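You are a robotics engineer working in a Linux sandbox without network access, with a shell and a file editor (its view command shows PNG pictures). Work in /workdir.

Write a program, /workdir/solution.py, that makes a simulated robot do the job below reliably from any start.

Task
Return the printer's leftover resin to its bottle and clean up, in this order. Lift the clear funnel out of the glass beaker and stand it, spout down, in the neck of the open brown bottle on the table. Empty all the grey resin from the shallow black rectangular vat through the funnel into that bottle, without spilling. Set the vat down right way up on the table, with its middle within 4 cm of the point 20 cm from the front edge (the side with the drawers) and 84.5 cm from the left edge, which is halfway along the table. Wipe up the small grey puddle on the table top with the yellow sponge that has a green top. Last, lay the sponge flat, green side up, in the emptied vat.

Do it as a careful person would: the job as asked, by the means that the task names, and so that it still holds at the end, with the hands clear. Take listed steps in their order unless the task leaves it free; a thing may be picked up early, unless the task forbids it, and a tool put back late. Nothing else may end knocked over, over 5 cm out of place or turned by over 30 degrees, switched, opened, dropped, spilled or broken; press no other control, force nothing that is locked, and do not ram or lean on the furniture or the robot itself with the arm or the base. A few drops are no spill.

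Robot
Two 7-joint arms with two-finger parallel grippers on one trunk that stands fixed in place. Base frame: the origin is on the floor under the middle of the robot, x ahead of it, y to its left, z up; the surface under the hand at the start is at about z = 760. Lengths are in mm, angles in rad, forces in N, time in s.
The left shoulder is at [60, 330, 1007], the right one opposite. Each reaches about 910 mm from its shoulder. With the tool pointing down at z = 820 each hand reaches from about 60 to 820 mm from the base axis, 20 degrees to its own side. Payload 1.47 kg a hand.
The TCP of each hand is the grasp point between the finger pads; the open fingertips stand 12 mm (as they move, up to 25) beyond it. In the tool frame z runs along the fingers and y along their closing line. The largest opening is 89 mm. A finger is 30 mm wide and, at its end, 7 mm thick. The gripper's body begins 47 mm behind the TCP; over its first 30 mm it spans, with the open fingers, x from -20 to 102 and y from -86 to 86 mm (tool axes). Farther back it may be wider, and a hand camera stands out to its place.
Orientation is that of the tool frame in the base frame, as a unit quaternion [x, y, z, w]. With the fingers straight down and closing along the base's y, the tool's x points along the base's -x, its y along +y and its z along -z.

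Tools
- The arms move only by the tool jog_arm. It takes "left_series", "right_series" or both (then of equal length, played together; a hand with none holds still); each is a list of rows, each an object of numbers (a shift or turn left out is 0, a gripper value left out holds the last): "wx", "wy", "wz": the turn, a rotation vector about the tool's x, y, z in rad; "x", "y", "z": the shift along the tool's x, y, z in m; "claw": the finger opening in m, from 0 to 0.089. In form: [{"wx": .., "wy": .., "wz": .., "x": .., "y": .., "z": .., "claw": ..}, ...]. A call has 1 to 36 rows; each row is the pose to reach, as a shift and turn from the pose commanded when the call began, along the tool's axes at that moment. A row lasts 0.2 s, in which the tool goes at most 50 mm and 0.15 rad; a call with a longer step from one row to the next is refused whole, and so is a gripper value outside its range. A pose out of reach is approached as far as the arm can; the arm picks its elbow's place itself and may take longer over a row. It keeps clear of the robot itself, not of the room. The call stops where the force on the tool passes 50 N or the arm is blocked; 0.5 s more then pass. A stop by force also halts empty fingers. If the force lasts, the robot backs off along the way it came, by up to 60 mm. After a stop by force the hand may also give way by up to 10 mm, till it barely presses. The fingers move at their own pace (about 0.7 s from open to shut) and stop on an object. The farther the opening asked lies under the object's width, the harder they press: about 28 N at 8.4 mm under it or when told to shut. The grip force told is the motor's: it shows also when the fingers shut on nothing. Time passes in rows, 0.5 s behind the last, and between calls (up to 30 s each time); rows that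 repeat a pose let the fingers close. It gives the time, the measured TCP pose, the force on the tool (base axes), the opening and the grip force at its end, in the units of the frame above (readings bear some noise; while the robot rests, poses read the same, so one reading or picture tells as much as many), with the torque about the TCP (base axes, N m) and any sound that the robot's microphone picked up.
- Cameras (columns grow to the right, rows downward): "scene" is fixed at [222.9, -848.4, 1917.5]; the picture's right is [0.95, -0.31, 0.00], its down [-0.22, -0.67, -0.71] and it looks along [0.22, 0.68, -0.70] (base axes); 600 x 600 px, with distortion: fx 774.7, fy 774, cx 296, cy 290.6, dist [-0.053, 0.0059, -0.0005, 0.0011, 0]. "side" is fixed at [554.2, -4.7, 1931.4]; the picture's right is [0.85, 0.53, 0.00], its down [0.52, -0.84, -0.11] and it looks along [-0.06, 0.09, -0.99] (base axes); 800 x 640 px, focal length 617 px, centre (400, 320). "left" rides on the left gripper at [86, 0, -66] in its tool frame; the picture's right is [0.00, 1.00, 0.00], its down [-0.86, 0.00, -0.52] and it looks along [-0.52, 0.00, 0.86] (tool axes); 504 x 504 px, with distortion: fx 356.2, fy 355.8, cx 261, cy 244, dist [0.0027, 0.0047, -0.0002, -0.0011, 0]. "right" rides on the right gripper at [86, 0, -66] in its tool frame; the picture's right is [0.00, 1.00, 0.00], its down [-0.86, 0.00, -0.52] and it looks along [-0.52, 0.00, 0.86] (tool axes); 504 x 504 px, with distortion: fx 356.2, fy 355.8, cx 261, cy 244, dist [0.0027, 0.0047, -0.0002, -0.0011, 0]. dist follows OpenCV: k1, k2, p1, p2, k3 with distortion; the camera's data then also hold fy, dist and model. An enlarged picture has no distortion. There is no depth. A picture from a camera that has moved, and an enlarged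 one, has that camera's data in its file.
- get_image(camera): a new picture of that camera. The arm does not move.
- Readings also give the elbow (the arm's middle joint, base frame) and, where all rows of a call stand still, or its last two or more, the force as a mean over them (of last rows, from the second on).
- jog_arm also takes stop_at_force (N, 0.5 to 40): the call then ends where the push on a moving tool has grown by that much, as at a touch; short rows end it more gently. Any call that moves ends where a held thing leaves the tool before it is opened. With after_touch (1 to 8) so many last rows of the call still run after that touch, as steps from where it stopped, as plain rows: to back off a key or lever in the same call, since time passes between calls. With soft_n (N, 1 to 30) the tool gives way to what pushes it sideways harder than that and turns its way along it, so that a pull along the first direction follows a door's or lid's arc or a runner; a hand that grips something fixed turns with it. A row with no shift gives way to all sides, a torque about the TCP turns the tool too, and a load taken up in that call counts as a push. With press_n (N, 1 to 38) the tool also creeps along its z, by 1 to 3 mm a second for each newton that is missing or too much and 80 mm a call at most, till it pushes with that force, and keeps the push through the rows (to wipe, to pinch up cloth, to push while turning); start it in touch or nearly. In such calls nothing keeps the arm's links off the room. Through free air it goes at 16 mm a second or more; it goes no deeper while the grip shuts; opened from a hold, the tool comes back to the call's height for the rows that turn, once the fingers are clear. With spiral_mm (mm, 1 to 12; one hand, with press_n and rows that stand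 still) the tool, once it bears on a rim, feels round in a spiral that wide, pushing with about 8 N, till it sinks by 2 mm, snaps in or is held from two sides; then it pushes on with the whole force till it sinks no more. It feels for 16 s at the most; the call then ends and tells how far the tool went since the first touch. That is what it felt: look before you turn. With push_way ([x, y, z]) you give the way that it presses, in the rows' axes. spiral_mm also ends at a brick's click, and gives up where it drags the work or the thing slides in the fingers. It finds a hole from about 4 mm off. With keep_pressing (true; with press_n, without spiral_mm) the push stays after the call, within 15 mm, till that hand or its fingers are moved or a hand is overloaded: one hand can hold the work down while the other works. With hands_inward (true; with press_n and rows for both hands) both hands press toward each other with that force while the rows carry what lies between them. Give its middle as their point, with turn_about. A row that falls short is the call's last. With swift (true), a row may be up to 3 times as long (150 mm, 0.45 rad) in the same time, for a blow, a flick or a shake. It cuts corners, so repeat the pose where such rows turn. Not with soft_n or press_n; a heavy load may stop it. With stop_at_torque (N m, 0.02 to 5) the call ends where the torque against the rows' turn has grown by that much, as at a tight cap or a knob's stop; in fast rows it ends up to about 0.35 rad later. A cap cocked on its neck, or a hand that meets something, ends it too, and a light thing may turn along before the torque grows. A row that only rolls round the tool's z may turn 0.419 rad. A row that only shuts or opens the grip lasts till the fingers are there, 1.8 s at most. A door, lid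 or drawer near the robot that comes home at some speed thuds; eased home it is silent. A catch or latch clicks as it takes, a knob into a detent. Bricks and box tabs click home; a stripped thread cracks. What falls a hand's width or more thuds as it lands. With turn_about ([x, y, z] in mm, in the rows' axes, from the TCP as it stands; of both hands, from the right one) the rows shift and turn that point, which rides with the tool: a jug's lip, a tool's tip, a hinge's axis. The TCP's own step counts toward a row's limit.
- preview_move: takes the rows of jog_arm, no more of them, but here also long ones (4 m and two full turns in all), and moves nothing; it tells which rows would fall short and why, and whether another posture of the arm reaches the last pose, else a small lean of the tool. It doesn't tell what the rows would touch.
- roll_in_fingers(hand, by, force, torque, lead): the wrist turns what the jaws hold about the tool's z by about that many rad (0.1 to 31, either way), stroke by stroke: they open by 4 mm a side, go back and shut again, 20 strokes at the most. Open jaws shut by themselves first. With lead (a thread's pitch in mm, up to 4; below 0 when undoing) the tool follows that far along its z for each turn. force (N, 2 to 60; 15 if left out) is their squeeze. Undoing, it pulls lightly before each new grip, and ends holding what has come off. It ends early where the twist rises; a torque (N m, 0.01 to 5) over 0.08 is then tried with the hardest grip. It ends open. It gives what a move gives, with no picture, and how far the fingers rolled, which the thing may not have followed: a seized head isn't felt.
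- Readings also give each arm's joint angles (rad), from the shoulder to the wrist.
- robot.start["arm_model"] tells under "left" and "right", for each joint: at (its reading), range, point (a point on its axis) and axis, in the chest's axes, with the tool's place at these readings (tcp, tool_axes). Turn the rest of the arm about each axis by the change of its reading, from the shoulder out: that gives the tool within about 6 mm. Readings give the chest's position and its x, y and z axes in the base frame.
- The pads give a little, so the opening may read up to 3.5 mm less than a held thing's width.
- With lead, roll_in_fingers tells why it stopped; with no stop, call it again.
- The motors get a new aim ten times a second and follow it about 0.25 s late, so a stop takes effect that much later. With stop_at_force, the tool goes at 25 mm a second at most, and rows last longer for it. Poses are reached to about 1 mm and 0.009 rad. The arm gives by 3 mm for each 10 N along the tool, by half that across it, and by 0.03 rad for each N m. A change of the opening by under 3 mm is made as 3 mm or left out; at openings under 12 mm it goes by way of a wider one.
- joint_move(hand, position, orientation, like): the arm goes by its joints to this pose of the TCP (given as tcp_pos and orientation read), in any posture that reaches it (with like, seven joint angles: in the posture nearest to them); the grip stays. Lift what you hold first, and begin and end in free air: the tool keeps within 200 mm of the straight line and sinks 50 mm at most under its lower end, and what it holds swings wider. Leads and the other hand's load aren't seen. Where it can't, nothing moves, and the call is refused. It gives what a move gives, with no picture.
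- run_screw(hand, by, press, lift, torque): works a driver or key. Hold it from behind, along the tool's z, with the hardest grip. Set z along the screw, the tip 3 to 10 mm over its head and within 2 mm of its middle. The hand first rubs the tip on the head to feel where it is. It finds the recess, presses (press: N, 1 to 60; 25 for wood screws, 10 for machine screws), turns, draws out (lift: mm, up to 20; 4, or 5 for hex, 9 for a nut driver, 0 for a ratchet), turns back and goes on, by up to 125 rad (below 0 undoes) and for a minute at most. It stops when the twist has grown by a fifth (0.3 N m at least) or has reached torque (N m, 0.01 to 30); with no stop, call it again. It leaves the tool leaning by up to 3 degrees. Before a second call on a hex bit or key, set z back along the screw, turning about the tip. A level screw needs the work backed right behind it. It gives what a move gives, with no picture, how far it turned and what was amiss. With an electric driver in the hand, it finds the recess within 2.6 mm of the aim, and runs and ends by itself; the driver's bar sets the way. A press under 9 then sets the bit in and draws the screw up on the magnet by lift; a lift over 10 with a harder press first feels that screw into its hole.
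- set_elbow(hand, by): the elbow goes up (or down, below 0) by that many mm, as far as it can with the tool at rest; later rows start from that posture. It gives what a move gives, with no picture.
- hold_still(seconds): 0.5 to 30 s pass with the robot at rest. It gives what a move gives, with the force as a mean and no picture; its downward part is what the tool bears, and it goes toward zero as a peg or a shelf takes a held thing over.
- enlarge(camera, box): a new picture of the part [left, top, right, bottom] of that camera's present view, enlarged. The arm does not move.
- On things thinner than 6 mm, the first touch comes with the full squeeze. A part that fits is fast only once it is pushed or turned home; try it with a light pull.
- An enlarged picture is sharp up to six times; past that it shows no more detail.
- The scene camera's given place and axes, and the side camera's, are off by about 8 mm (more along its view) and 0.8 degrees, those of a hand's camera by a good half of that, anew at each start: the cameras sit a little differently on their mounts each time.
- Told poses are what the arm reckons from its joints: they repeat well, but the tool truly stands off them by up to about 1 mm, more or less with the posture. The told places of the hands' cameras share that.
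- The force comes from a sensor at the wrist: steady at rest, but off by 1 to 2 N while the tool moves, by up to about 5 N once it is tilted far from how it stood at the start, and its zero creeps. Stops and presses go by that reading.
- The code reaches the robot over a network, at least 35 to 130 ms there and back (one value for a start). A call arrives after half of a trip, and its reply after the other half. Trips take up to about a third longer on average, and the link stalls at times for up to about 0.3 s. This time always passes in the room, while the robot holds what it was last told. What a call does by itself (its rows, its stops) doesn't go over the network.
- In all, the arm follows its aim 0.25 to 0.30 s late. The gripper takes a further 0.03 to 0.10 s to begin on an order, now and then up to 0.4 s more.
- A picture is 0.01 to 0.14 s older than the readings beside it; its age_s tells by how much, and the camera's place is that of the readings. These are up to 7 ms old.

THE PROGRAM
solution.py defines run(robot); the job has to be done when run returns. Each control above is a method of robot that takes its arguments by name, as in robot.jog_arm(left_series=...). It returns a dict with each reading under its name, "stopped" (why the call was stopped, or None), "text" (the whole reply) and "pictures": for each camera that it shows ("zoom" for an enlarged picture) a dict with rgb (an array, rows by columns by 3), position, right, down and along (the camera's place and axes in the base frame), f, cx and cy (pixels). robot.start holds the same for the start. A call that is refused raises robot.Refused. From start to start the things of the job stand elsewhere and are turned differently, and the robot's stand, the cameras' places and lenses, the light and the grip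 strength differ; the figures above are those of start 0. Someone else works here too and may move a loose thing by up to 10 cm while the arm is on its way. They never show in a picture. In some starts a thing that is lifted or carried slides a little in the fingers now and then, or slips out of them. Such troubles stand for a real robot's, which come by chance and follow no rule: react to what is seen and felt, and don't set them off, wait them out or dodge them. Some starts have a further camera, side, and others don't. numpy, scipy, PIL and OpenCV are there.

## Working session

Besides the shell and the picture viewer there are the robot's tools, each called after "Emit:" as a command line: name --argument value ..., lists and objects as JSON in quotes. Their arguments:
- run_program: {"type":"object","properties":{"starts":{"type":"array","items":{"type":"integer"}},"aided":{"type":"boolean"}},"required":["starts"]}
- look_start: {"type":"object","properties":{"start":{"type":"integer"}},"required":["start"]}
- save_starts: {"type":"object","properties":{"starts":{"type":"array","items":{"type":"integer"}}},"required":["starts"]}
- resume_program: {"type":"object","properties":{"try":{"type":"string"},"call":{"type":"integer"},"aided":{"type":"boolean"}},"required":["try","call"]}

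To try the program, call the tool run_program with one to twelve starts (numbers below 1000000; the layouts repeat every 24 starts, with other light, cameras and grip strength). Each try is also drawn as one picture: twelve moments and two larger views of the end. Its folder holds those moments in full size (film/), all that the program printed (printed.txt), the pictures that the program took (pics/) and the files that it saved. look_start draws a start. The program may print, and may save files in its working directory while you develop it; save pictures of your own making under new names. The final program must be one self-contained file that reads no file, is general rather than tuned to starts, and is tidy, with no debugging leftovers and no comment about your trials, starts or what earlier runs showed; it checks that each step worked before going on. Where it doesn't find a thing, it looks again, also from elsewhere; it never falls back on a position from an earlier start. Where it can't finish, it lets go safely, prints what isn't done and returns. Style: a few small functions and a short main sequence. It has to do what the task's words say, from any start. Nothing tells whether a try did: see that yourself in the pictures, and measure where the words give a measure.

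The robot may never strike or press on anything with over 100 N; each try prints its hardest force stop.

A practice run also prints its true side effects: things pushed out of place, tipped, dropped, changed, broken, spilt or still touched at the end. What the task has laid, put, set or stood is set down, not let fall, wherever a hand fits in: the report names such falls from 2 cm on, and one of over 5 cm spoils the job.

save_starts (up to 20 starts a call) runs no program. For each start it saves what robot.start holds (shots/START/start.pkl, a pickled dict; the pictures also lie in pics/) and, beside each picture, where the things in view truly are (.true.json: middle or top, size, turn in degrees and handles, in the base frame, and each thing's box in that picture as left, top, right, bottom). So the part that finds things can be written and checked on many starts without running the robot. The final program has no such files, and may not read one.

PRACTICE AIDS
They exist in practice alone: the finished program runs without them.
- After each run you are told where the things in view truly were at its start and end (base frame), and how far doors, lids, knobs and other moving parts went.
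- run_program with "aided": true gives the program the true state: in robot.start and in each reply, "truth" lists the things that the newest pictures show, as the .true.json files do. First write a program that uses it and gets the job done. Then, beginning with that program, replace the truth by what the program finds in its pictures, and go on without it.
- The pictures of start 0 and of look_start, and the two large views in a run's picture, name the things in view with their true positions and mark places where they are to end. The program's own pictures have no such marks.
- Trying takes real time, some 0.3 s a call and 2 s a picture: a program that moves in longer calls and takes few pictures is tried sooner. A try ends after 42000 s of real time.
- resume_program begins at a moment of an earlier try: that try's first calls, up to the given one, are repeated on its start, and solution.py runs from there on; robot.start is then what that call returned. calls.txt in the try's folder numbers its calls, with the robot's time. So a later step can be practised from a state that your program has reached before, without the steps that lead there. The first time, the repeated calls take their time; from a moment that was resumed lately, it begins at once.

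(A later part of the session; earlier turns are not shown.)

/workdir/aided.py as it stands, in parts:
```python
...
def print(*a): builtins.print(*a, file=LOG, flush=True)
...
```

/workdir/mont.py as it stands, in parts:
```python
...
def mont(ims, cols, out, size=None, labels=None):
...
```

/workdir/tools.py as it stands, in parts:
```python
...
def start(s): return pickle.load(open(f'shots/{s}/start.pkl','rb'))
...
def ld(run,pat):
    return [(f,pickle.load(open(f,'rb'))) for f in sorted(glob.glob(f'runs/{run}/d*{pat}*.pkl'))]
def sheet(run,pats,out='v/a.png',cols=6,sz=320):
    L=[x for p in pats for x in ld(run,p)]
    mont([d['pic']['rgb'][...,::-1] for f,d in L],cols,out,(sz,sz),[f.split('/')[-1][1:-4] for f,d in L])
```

```bash
cd /workdir && ls && cat aided.py && cat tools.py mont.py
```

```text
aided.py
base.py
dump.py
g.py
lg.py
m1.py
mont.py
p1.py
p2.py
p3.py
p4.py
p5.py
pics
reach.py
runs
shots
slips.py
solution.py
start0
tools.py
v
import itertools, pickle
import cv2
import numpy as np
from scipy.spatial.transform import Rotation

X, Y, Z = np.eye(3)
TABLE = 760.0
SHOULDER = {"left": np.array([60, 330, 1007.0]), "right": np.array([60, -330, 1007.0])}
inv = np.linalg.inv
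norm = np.linalg.norm

def shift(*v):
    T = np.eye(4); T[:3, 3] = np.hstack(v); return T
def turn(axis, degrees):
    T = np.eye(4); T[:3, :3] = Rotation.from_rotvec(axis / norm(axis) * degrees, degrees=True).as_matrix(); return T
def place(T): return T[:3, 3]
def apply(T, P): return np.asarray(P) @ T[:3, :3].T + T[:3, 3]
def heading(v): return np.degrees(np.arctan2(v[1], v[0]))
def wrap(a): return (a + 180) % 360 - 180
def rotvec(T): return Rotation.from_matrix(T[:3, :3]).as_rotvec()
def leaning(lean): return turn(Y, -lean) @ turn(X, 180)
def between(A, B, step, swing):
    w = rotvec(inv(A) @ B)
    n = int(max(1, np.ceil(norm(place(B) - place(A)) / step), np.ceil(np.degrees(norm(w)) / swing)))
    out = []
    for s in np.linspace(0, 1, n + 1)[1:]:
        T = shift(s * (place(B) - place(A))) @ A
        T[:3, :3] = A[:3, :3] @ Rotation.from_rotvec(s * w).as_matrix()
        out.append(T)
    return out

N = [0]; TR = {}
import builtins
LOG = open('log.txt', 'w')
def print(*a): builtins.print(*a, file=LOG, flush=True)
class Arm:
    def __init__(self, robot, side):
        self.robot, self.side, self.shoulder = robot, side, SHOULDER[side]
        self.read(robot.start)
    def read(self, reply):
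        s = self.side
        self.pose = shift(reply[s + "_tcp_pos"])
        self.pose[:3, :3] = Rotation.from_quat(reply[s + "_orientation"]).as_matrix()
        self.width, self.force, self.joints = reply[s + "_width"], np.array(reply[s + "_ft_force"]), reply[s + "_joint angles"]
        self.reply = reply
    def rows(self, poses, claw=None):
        rows = []
        for T in poses:
            D = inv(self.pose) @ T
            rows.append(dict(zip(("x", "y", "z", "wx", "wy", "wz"), np.r_[place(D) / 1000, rotvec(D)].tolist())))
            if claw is not None: rows[-1]["claw"] = claw / 1000
        return {self.side + "_series": rows}
    def follow(self, poses, claw=None, **options):
        for i in range(0, len(poses), 34):
            part = poses[i:i + 34]
            self.read(self.robot.jog_arm(**self.rows(part + part[-1:] * 2, claw), **options))
            r = self.reply
            extra = [l for l in r['text'].split('\n') if not l.startswith(('left_', 'right_', 'chest', 'time'))]
            print(' ', self.side[0], r['time'], np.round(place(self.pose)), 'err', round(norm(place(self.pose) - place(part[-1])), 1), round(np.degrees(norm(rotvec(inv(self.pose) @ part[-1]))), 1), 'w', self.width, r[self.side + '_grasp_force'], 'F', self.force, 'q', np.round(self.joints, 1), extra or '')
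            if r["stopped"]: return False
        return True
    def move(self, T, step=35, swing=7, **options):
        return self.follow(between(self.pose, T, step, swing), **options)
    def grip(self, opening):
        self.follow([self.pose], claw=opening)
    def facing(self, point, lean, roll=0):
        return shift(point) @ turn(Z, heading(np.array(point) - self.shoulder)) @ leaning(lean) @ turn(Z, roll)
    def slack(self, T):
        wrist = apply(inv(T), self.shoulder) + 247 * Z
        return 649 - np.hypot(wrist[2], norm(wrist[:2]) - 76)
    def park(self):
        p = place(self.pose)
        if p[2] < 1040: self.move(shift(0, 0, 1050 - p[2]) @ self.pose)
        T = self.facing(self.shoulder + [260, 0, 70], 20)
        self.move(T)
        if abs(self.joints[2]) > 0.8:
            try:
                self.read(self.robot.joint_move(hand=self.side, position=place(T).tolist(), orientation=Rotation.from_matrix(T[:3, :3]).as_quat().tolist(), like=[0, -1.1, 0, 2.6, 0, 1.3, 0]))
                print('reset', self.reply['time'], self.joints)
            except self.robot.Refused as e: print('refused', e)
    def look(self, tag):
        o = self.robot.get_image(camera=self.side); p = o["pictures"][self.side]
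        t = {a['name']: a for a in o.get('truth', [])}
        for k in ('funnel', 'resin vat', 'grey resin bottle', 'sponge'):
            if k in t:
                if k in TR and norm(np.array(TR[k]['centre']) - t[k]['centre']) > 3: print('   truth', k, t[k]['centre'], t[k].get('yaw'), t[k].get('tilt'))
        TR.update(t)
        N[0] += 1; print('look', N[0], tag)
        pickle.dump(dict(pic=p, truth=t, pose=self.pose, side=self.side, width=self.width), open(f'd{N[0]:02d}_{tag}.pkl', 'wb'))
        return p
    def view(self, point, lean, distance, roll=0):
        T = self.facing(point, lean, roll)
        return T @ shift(-np.array([86, 0, -66]) - distance * np.array([-.518, 0, .856]))

HAND = np.array([(0, 62, -58, 25), (0, -62, -58, 25), (0, 0, -85, 50), (0, 0, -130, 56), (0, 0, -190, 50), (0, 0, -247, 90), (90, 0, -80, 24)], float)
def clearance(T, posts):
    P = apply(T, HAND[:, :3])
    return min((np.hypot(np.maximum(0, norm(P[:, :2] - c[:2], axis=1) - r), np.maximum(0, P[:, 2] - c[2])) - HAND[:, 3]).min() for c, r in posts)

def t_funnel():
    t = TR['funnel']; c = np.array(t['centre']) - 4.5 * turn(Z, t['yaw'])[:3, 0]; return c + 43 * Z
def t_bottle(): return np.array(TR['grey resin bottle']['centre']) + 84 * Z
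def t_vat():
    t = TR['resin vat']; return shift(t['centre'][:2], TABLE) @ turn(Z, t['yaw'])
def t_sponge():
    c = np.array(TR['sponge']['corners']); e = max((c[1] - c[0], c[2] - c[1]), key=lambda v: norm(v[:2]))
    return shift(TR['sponge']['centre'][:2], TABLE) @ turn(Z, heading(e))

def funnel_grip(arm, rim, roll):
    return shift(rim) @ turn(Z, heading(rim - arm.shoulder)) @ shift(-42, 0, 0) @ leaning(31) @ turn(Z, roll) @ shift(0, 0, -9)

def pour_pose(arm, grip, corner, tilt, rim):
    way = turn(Z, 47 * np.sign(corner[1]))[:3, 0]
    tipped = turn(np.cross(Z, way), tilt) @ shift(-corner - 10 * Z) @ grip
    above = rim + Z * (12 + 12 * np.cos(np.radians(tilt)))
    T = shift(above)
    for _ in range(4):
        T = shift(above) @ turn(Z, heading(place(T) - arm.shoulder) - heading(tipped[:3, 2])) @ tipped
    return T

def vat_plans(arms, vat, rim, posts):
    plans = []
    for arm, k, side, lean in itertools.product(arms, range(4), (1, -1), (30, 40, 50)):
        along, across = (75, 47) if k % 2 == 0 else (47, 75)
        frame = vat @ turn(Z, 90 * k)
        grip = shift(0, side * (across + 4), 9 + 15 * np.sin(np.radians(lean))) @ leaning(lean) @ shift(0, 0, -24.5)
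        corner = np.array([along + 5, side * (across + 5), 0])
        T = frame @ grip
        off = abs(wrap(heading(frame[:3, 0]) - heading(place(T) - arm.shoulder)))
        if off > 90: continue
        slack = min(arm.slack(P) for P in [shift(0, 0, 80) @ T] + [pour_pose(arm, grip, corner, a, rim) for a in range(0, 91, 15)])
        gap = min(clearance(shift(0, 0, z) @ T, posts) for z in (0, 80))
        cost = off + 40 * (k % 2) + lean + 5 * max(0, 50 - slack) + 5 * max(0, 50 - gap)
        plans.append((cost, arm, k, grip, corner, (arm.side, k, side, lean, round(off), round(slack), round(gap))))
    return sorted(plans, key=lambda p: p[0])

def run(robot):
    arms = left, right = Arm(robot, "left"), Arm(robot, "right")
    TR.update({a['name']: a for a in robot.start['truth']})
    pickle.dump(robot.start, open('start.pkl', 'wb'))
    for arm in arms:
        arm.move(arm.facing(arm.shoulder + [260, -np.sign(arm.shoulder[1]) * 60, 130], 20, 0), swing=8)
    left.move(left.facing((330, 560, 1150), 35)); left.look('corner')
    left.move(left.facing((440, 180, 1130), 45)); left.look('survey'); left.park()
    right.move(right.facing((370, -130, 1100), 45)); right.look('survey'); right.park()
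    top = np.array(TR['table top']['top']); goal = top + [-200, 0, 0]; puddle = top + [-226, 190, 0]
    # funnel
    neck = t_bottle(); beaker = t_funnel()
    arm = max(arms, key=lambda a: min(a.slack(funnel_grip(a, neck + 100 * Z, 90)), 30) + (a is left))
    roll = -90 if arm is left else 90
    arm.move(arm.view(neck, 55, 230)); arm.look('bottle'); neck = t_bottle()
    for _ in range(3):
        rim = t_funnel(); G = funnel_grip(arm, rim, roll)
        arm.move(shift(0, 0, 130) @ G @ shift(0, 0, -60), claw=32)
        arm.move(G @ shift(0, 0, -60)); arm.look('funnel_hover')
        if norm(t_funnel() - rim) < 3: break
    arm.move(G, step=4, stop_at_force=5); arm.look('funnel_at'); arm.grip(0)
    arm.move(shift(0, 0, 30) @ G, step=6); arm.look('funnel_held')
    arm.move(shift(0, 0, 160) @ G, step=15); arm.look('funnel_held')
    for _ in range(3):
        neck = t_bottle()
        arm.move(funnel_grip(arm, neck + 105 * Z, roll), step=15); arm.look('funnel_over')
        if norm(t_bottle() - neck) < 3: break
    arm.move(funnel_grip(arm, neck + 58 * Z, roll), step=4, stop_at_force=4); arm.look('funnel_in')
    arm.move(funnel_grip(arm, neck + 44 * Z, roll), step=1, stop_at_force=2.5); arm.grip(26)
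    arm.move(arm.pose @ shift(0, 0, -65), step=10); arm.look('funnel_left'); rim = t_funnel()
    arm.park()
    # vat
    posts = [(rim, 44), (beaker - 19 * Z, 38)]
    for _ in range(3):
        vat = t_vat()
        plans = vat_plans(arms, vat, rim, posts); print([(round(p[0]), p[-1]) for p in plans[:3]])
        _, arm, k, grip, corner, _ = plans[0]
        G = vat @ turn(Z, 90 * k) @ grip
        arm.move(shift(0, 0, 170) @ G @ shift(0, 0, -70), claw=32); arm.look('vat_far')
        arm.move(shift(0, 0, 30) @ G @ shift(0, 0, -50)); arm.look('vat_hover')
        if norm(place(t_vat()) - place(vat)) < 3: break
        arm.park()
    arm.move(shift(0, 0, 25) @ G, step=10); arm.move(G, step=3, stop_at_force=6); arm.look('vat_at'); arm.grip(0)
    arm.move(shift(0, 0, 15) @ G, step=2); arm.look('vat_held')
    arm.move(shift(0, 0, 80) @ G, step=6); arm.look('vat_held')
    P0 = pour_pose(arm, grip, corner, 0, rim)
    beside = P0 @ inv(grip) @ shift(10, -np.sign(corner[1]) * 65, 10) @ grip
    mid = shift(goal + 240 * Z); mid[:3, :3] = (P0 @ inv(grip))[:3, :3]
    arm.move(mid @ grip, step=10, swing=2.5); arm.look('vat_held')
    arm.move(beside, step=10, swing=2.5); arm.look('vat_beside'); rim = t_funnel()
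    arm.move(pour_pose(arm, grip, corner, 0, rim), step=8); arm.look('pour0')
    last = 0
    for tilt, n in ((15, 12), (30, 34), (45, 34), (65, 25), (88, 25)):
        arm.follow([pour_pose(arm, grip, corner, a, rim) for a in np.linspace(last, tilt, n + 1)[1:]]); last = tilt
        arm.look(f'pour{tilt}')
    robot.hold_still(seconds=8); arm.look('pour_end')
    arm.follow([pour_pose(arm, grip, corner, a, rim) for a in np.linspace(last, 0, 33)[1:]]); arm.look('poured')
    down = shift(goal) @ turn(Z, heading(goal - arm.shoulder)) @ grip
    arm.move(shift(0, 0, 240) @ down, step=15, swing=3); arm.look('vat_back')
    arm.move(shift(0, 0, 8) @ down, step=15); arm.move(shift(0, 0, -6) @ down, step=1, stop_at_force=5); arm.grip(28)
    arm.move(shift(0, 0, 100) @ arm.pose, step=12); arm.look('vat_set'); vat = t_vat()
    arm.park()
    # sponge
    arm = left
    for _ in range(3):
        sponge = t_sponge()
        def cost(c):
            T = sponge @ turn(Z, c[0]) @ shift(0, 0, 13 + 15 * np.sin(np.radians(abs(c[1])))) @ leaning(c[1]) @ shift(0, 0, -23)
            off = abs(wrap(heading((sponge @ turn(Z, c[0]))[:3, 0]) - heading(place(T) - arm.shoulder)))
            gap = min(clearance(shift(0, 0, z) @ T, posts) for z in (0, 60, 120))
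            return off * .3 + 10 * max(0, off - 165) + abs(c[1]) + 8 * max(0, 25 - gap), T, c, off, gap
        _, G, *info = min(map(cost, itertools.product((0, 180), (0, 20, 35, 45, -20))), key=lambda c: c[0]); print(info)
        arm.move(shift(0, 0, 240) @ G, claw=82); arm.look('sponge_far')
        arm.move(shift(0, 0, 90) @ G); arm.look('sponge_hover')
        if norm(place(t_sponge()) - place(sponge)) < 3: break
        arm.park()
    arm.move(shift(0, 0, 2) @ G, step=5, stop_at_force=6); arm.look('sponge_at'); arm.grip(44)
    arm.move(shift(0, 0, 40) @ G, step=8); arm.look('sponge_held')
    arm.move(shift(0, 0, 220) @ G); arm.look('sponge_held')
    grip = inv(sponge @ turn(Z, info[0][0])) @ G
    S = shift(puddle) @ turn(Z, -90) @ grip
    arm.move(shift(0, 0, 220) @ arm.facing(puddle, 0)); arm.move(shift(0, 0, 120) @ S); arm.look('puddle')
    arm.move(shift(0, 0, 12) @ S); arm.move(shift(0, 0, -10) @ S, step=1.5, stop_at_force=3)
    S = arm.pose; way = (S[:3, :3].T @ -Z).tolist()
    arm.follow([shift(-50 * np.sin(a), 0, 0) @ S for a in np.linspace(0, 6 * np.pi, 67)[1:]], press_n=6, push_way=way)
    arm.look('sponge_held')
    arm.move(shift(0, 60, 120) @ S); arm.look('wiped')
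    k = min((0, 180), key=lambda k: abs(wrap(heading(vat[:3, 0]) + k - heading(place(vat) - arm.shoulder))))
    L = vat @ turn(Z, k) @ shift(0, 0, 4) @ grip
    arm.move(shift(0, 0, 120) @ L); arm.look('sponge_over')
    arm.move(shift(0, 0, 12) @ L, step=5, stop_at_force=5); arm.move(shift(0, 0, -8) @ L, step=1.5, stop_at_force=2.5); arm.grip(68)
    arm.move(shift(0, 0, 120) @ arm.pose, step=12); arm.look('end'); arm.park()
import pickle, json, glob, numpy as np, cv2
from base import *
from mont import mont
def start(s): return pickle.load(open(f'shots/{s}/start.pkl','rb'))
def truth(s):
    T={}
    for f in glob.glob(f'shots/{s}/pics/*.true.json'):
        for t in json.load(open(f))['things']: T[t['name']]=t
    return T
def projd(c,P):
    d=np.atleast_2d(P)-c['position']; z=d@c['along']; x=d@c['right']/z; y=d@c['down']/z
    if 'dist' in c:
        k1,k2,p1,p2,k3=c['dist']; r=x*x+y*y; g=1+k1*r+k2*r*r+k3*r**3
        x,y=x*g+2*p1*x*y+p2*(r+2*x*x),y*g+p1*(r+2*y*y)+2*p2*x*y
    return np.c_[c['cx']+c['f']*x,c['cy']+c.get('fy',c['f'])*y]
def ray(c,u,v):
    K=np.array([[c['f'],0,c['cx']],[0,c.get('fy',c['f']),c['cy']],[0,0,1]])
    x,y=cv2.undistortPoints(np.array([[[u,v]]],float),K,np.array(c.get('dist',np.zeros(5)),float))[0,0]
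    return c['along']+x*c['right']+y*c['down']
def onz(c,u,v,z):
    d=ray(c,u,v); return c['position']+d*(z-c['position'][2])/d[2]
def ld(run,pat):
    return [(f,pickle.load(open(f,'rb'))) for f in sorted(glob.glob(f'runs/{run}/d*{pat}*.pkl'))]
def sheet(run,pats,out='v/a.png',cols=6,sz=320):
    L=[x for p in pats for x in ld(run,p)]
    mont([d['pic']['rgb'][...,::-1] for f,d in L],cols,out,(sz,sz),[f.split('/')[-1][1:-4] for f,d in L])
import sys, cv2, numpy as np
def mont(ims, cols, out, size=None, labels=None):
    r=[]
    for i,im in enumerate(ims):
        if isinstance(im,str): im=cv2.imread(im)
        if size: im=cv2.resize(im,size,interpolation=cv2.INTER_AREA)
        im=im.copy()
        if labels: cv2.putText(im,str(labels[i]),(5,22),0,0.7,(0,255,255),2)
        r.append(im)
    while len(r)%cols: r.append(np.zeros_like(r[0]))
    cv2.imwrite(out,np.vstack([np.hstack(r[i:i+cols]) for i in range(0,len(r),cols)]))
```

```bash
cd /workdir && ls runs runs/010_start5 | head -120; nproc; free -g; python3 -c "import cv2,scipy,numpy;print(cv2.__version__,scipy.__version__,numpy.__version__)"; cat lg.py slips.py
```

```text
runs:
003_start0
004_start0
005_start0
006_start0
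007_start0
008_start0
009_start1
009_start2
010_start13
010_start14
010_start15
010_start3
010_start4
010_start5
010_start7
010_start9

runs/010_start5:
calls.txt
d01_corner.pkl
d02_survey.pkl
d03_survey.pkl
d04_bottle.pkl
d05_funnel_hover.pkl
d06_funnel_at.pkl
d07_funnel_held.pkl
d08_funnel_held.pkl
d09_funnel_over.pkl
d10_funnel_in.pkl
d11_funnel_left.pkl
d12_vat_far.pkl
d13_vat_hover.pkl
d14_vat_at.pkl
d15_vat_held.pkl
d16_vat_held.pkl
d17_vat_held.pkl
d18_vat_beside.pkl
d19_pour0.pkl
d20_pour15.pkl
d21_pour30.pkl
d22_pour45.pkl
d23_pour65.pkl
d24_pour88.pkl
d25_pour_end.pkl
d26_poured.pkl
d27_vat_back.pkl
d28_vat_set.pkl
d29_sponge_far.pkl
d30_sponge_hover.pkl
d31_sponge_at.pkl
d32_sponge_held.pkl
d33_sponge_held.pkl
d34_puddle.pkl
d35_sponge_held.pkl
d36_wiped.pkl
d37_sponge_over.pkl
d38_end.pkl
film
film.png
log.txt
pics
printed.txt
solution.py
start.pkl
2
               total        used        free      shared  buff/cache   available
Mem:               3           0           3           0           0           3
Swap:              0           0           0
4.12.0 1.16.1 2.3.5
import sys,re
for l in open(sys.argv[1]+'/log.txt'):
    l=re.sub(r'"(left|right) joints allow a turn[^"]*",? ?','',l.rstrip()).replace('[]','')
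    l=re.sub(r'the force on the tool changed by as much.*','touch',l); l=re.sub(r' +',' ',l)
    if l.startswith('look'): print('  <'+l[5:]+'>',end=''); continue
    print(l[:190])
import sys
from tools import *
for run in sys.argv[1:]:
    print(run); last={}; wl={}
    for f,d in ld(run,''):
        tag=f.split('/')[-1][1:-4]
        for n,keys in (('funnel',('funnel_at','funnel_held','funnel_over','funnel_in')),('resin vat',('vat_at','vat_held','vat_beside','pour','vat_back')),('sponge',('sponge_at','sponge_held','puddle','wiped','sponge_over')),('grey resin bottle',())):
            t=d['truth'].get(n)
            if not t: continue
            c=A(*t['centre'])
            if any(k in tag for k in keys):
                r=(np.linalg.inv(d['pose'])@np.r_[c,1])[:3]
                if n in last and np.linalg.norm(r-last[n])>(2.5 if n!='sponge' else 5) and not tag.endswith(('07_funnel_held',)): print('   in hand',tag,n,np.round(r-last[n],1),'tilt',t.get('tilt'),'w',d['width'])
                last[n]=r; wl.pop(n,None)
            else:
                if n in wl and np.linalg.norm(c-wl[n])>2.5: print('   moved',tag,n,c-wl[n],t.get('tilt'))
                wl[n]=c
```

```bash
cd /workdir && python3 -c "
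from tools import *
sheet('010_start5',['corner','survey','bottle','funnel_hover','funnel_at','funnel_held','funnel_over','funnel_in','funnel_left','vat_far'],cols=4,sz=420)
sheet('010_start5',['vat_hover','vat_at','vat_held','vat_beside','pour0','pour45','pour_end','poured','vat_back','vat_set'],out='v/b.png',cols=4,sz=420)
sheet('010_start5',['sponge_far','sponge_hover','sponge_at','sponge_held','puddle','wiped','sponge_over','_end'],out='v/c.png',cols=4,sz=420)
"
```

```text
(no output)
```

View /workdir/v/a.png

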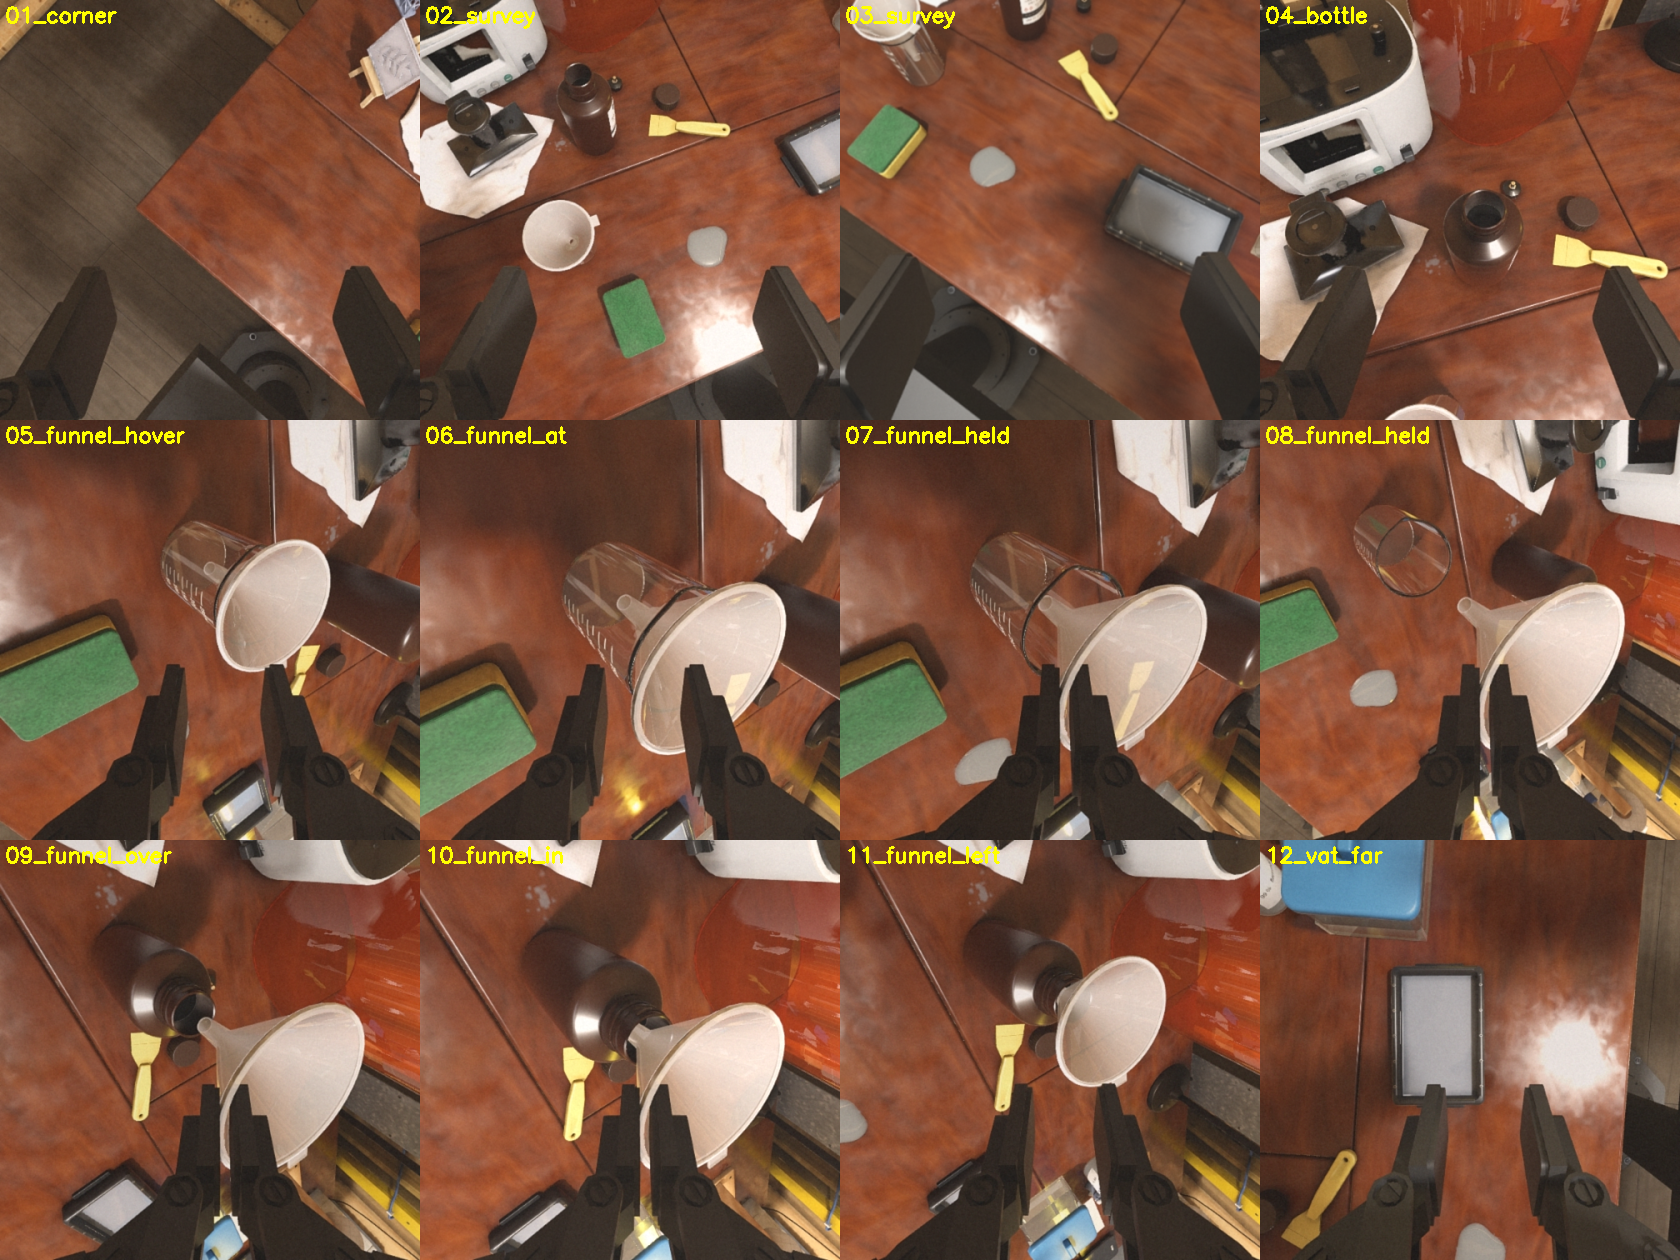

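View /workdir/v/b.png

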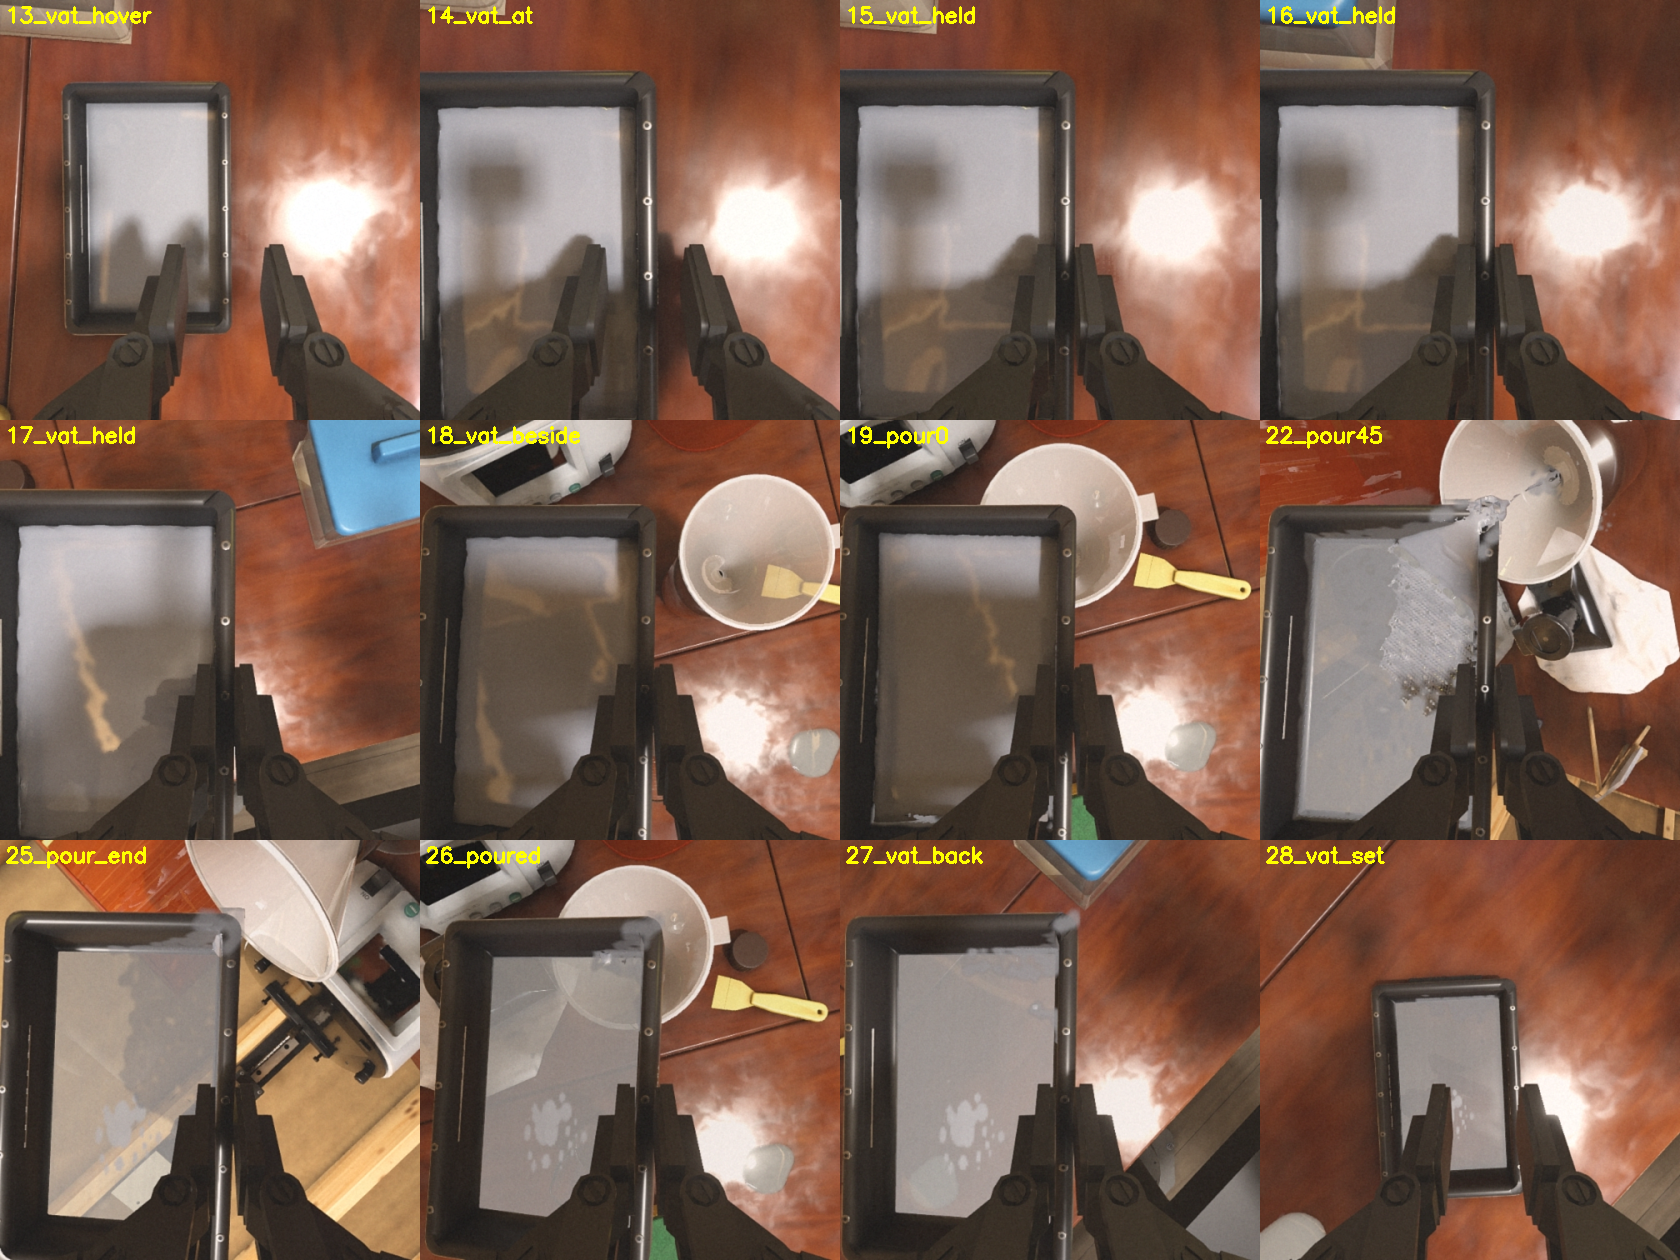

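View /workdir/v/c.png

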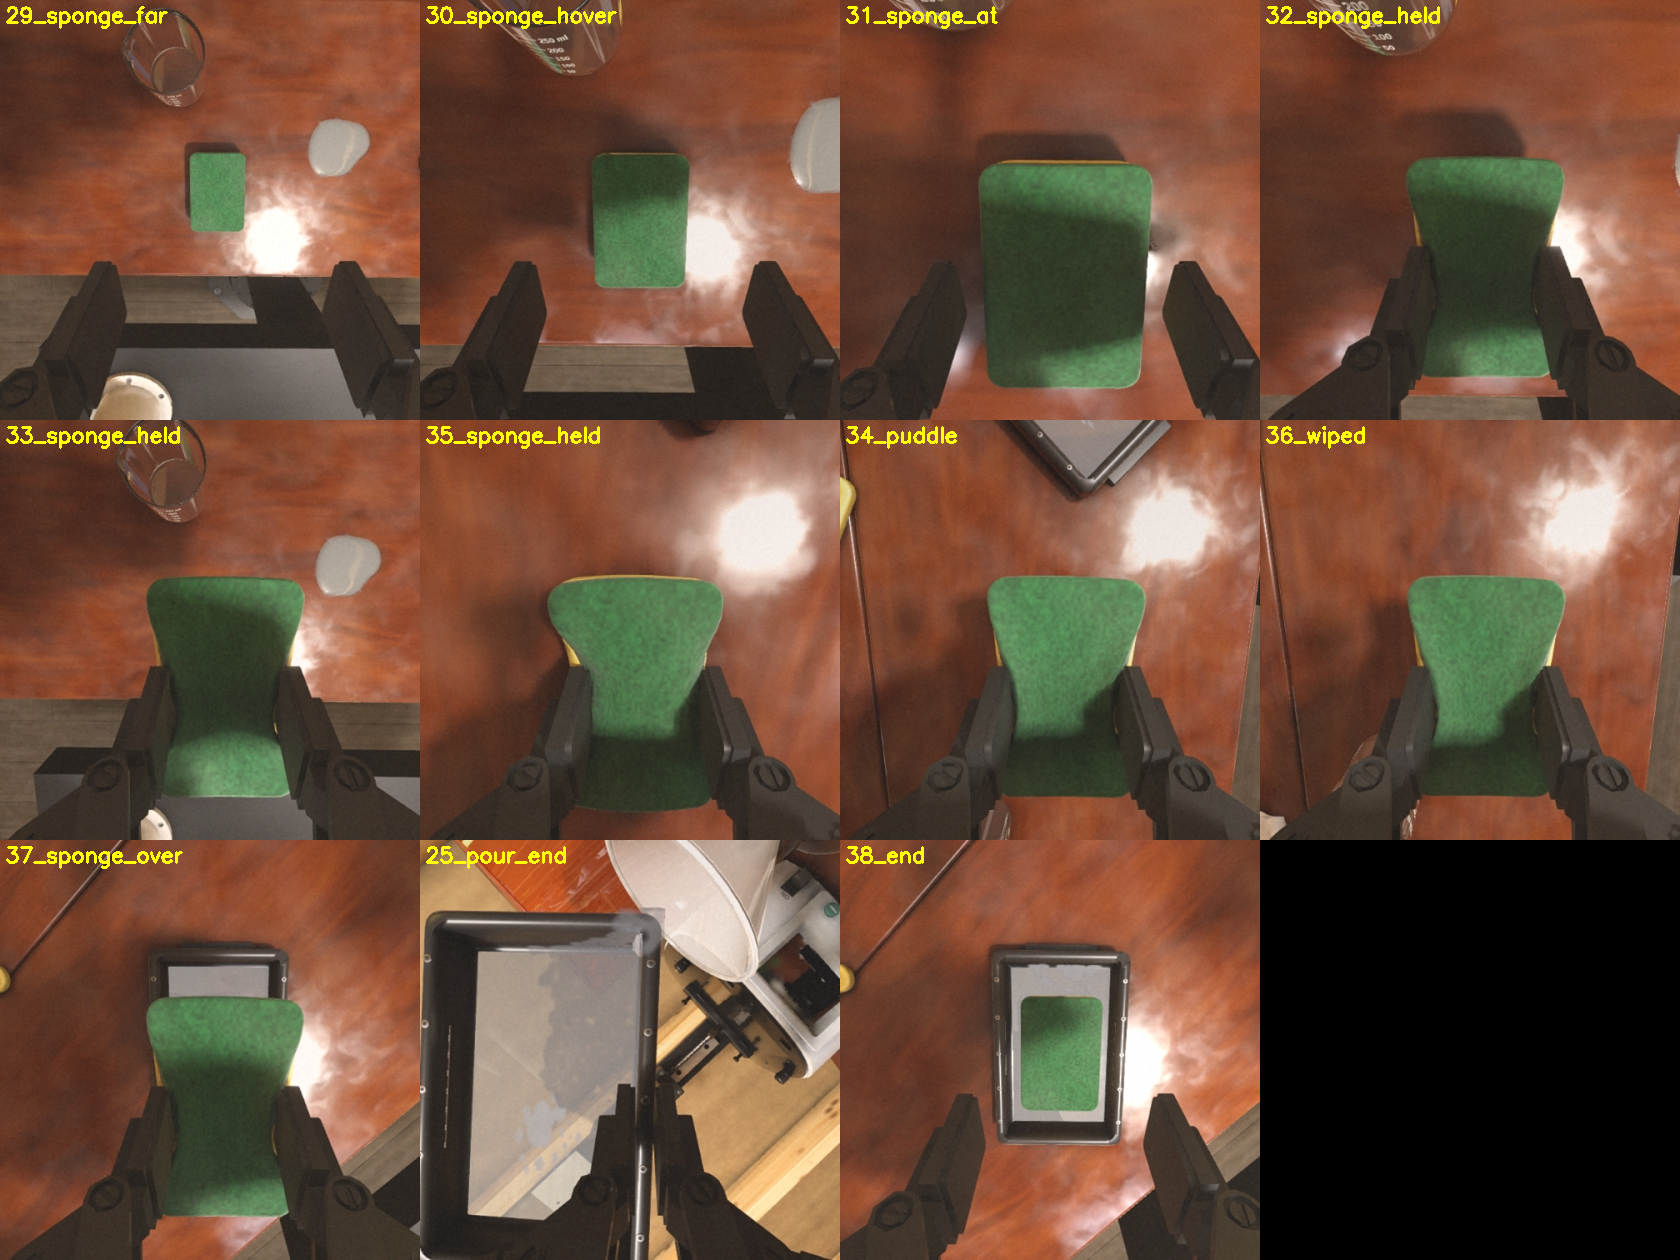

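```bash
cd /workdir && cat > rs.py <<'E'
import glob
RUNS=[r.split('/')[-1] for r in sorted(glob.glob('runs/009*')+glob.glob('runs/010*'))]
E
python3 -c "
from tools import *
from rs import RUNS
L=[(r,d) for r in RUNS for f,d in ld(r,'survey')]
mont([d['pic']['rgb'][...,::-1] for r,d in L],5,'v/a.png',(380,380),[r[4:] for r,d in L])
L=[start(s)['pictures']['side']['rgb'][...,::-1] for s in range(16,40,2)]
mont(L,4,'v/b.png',(480,384),list(range(16,40,2)))
"
```

```text
(no output)
```

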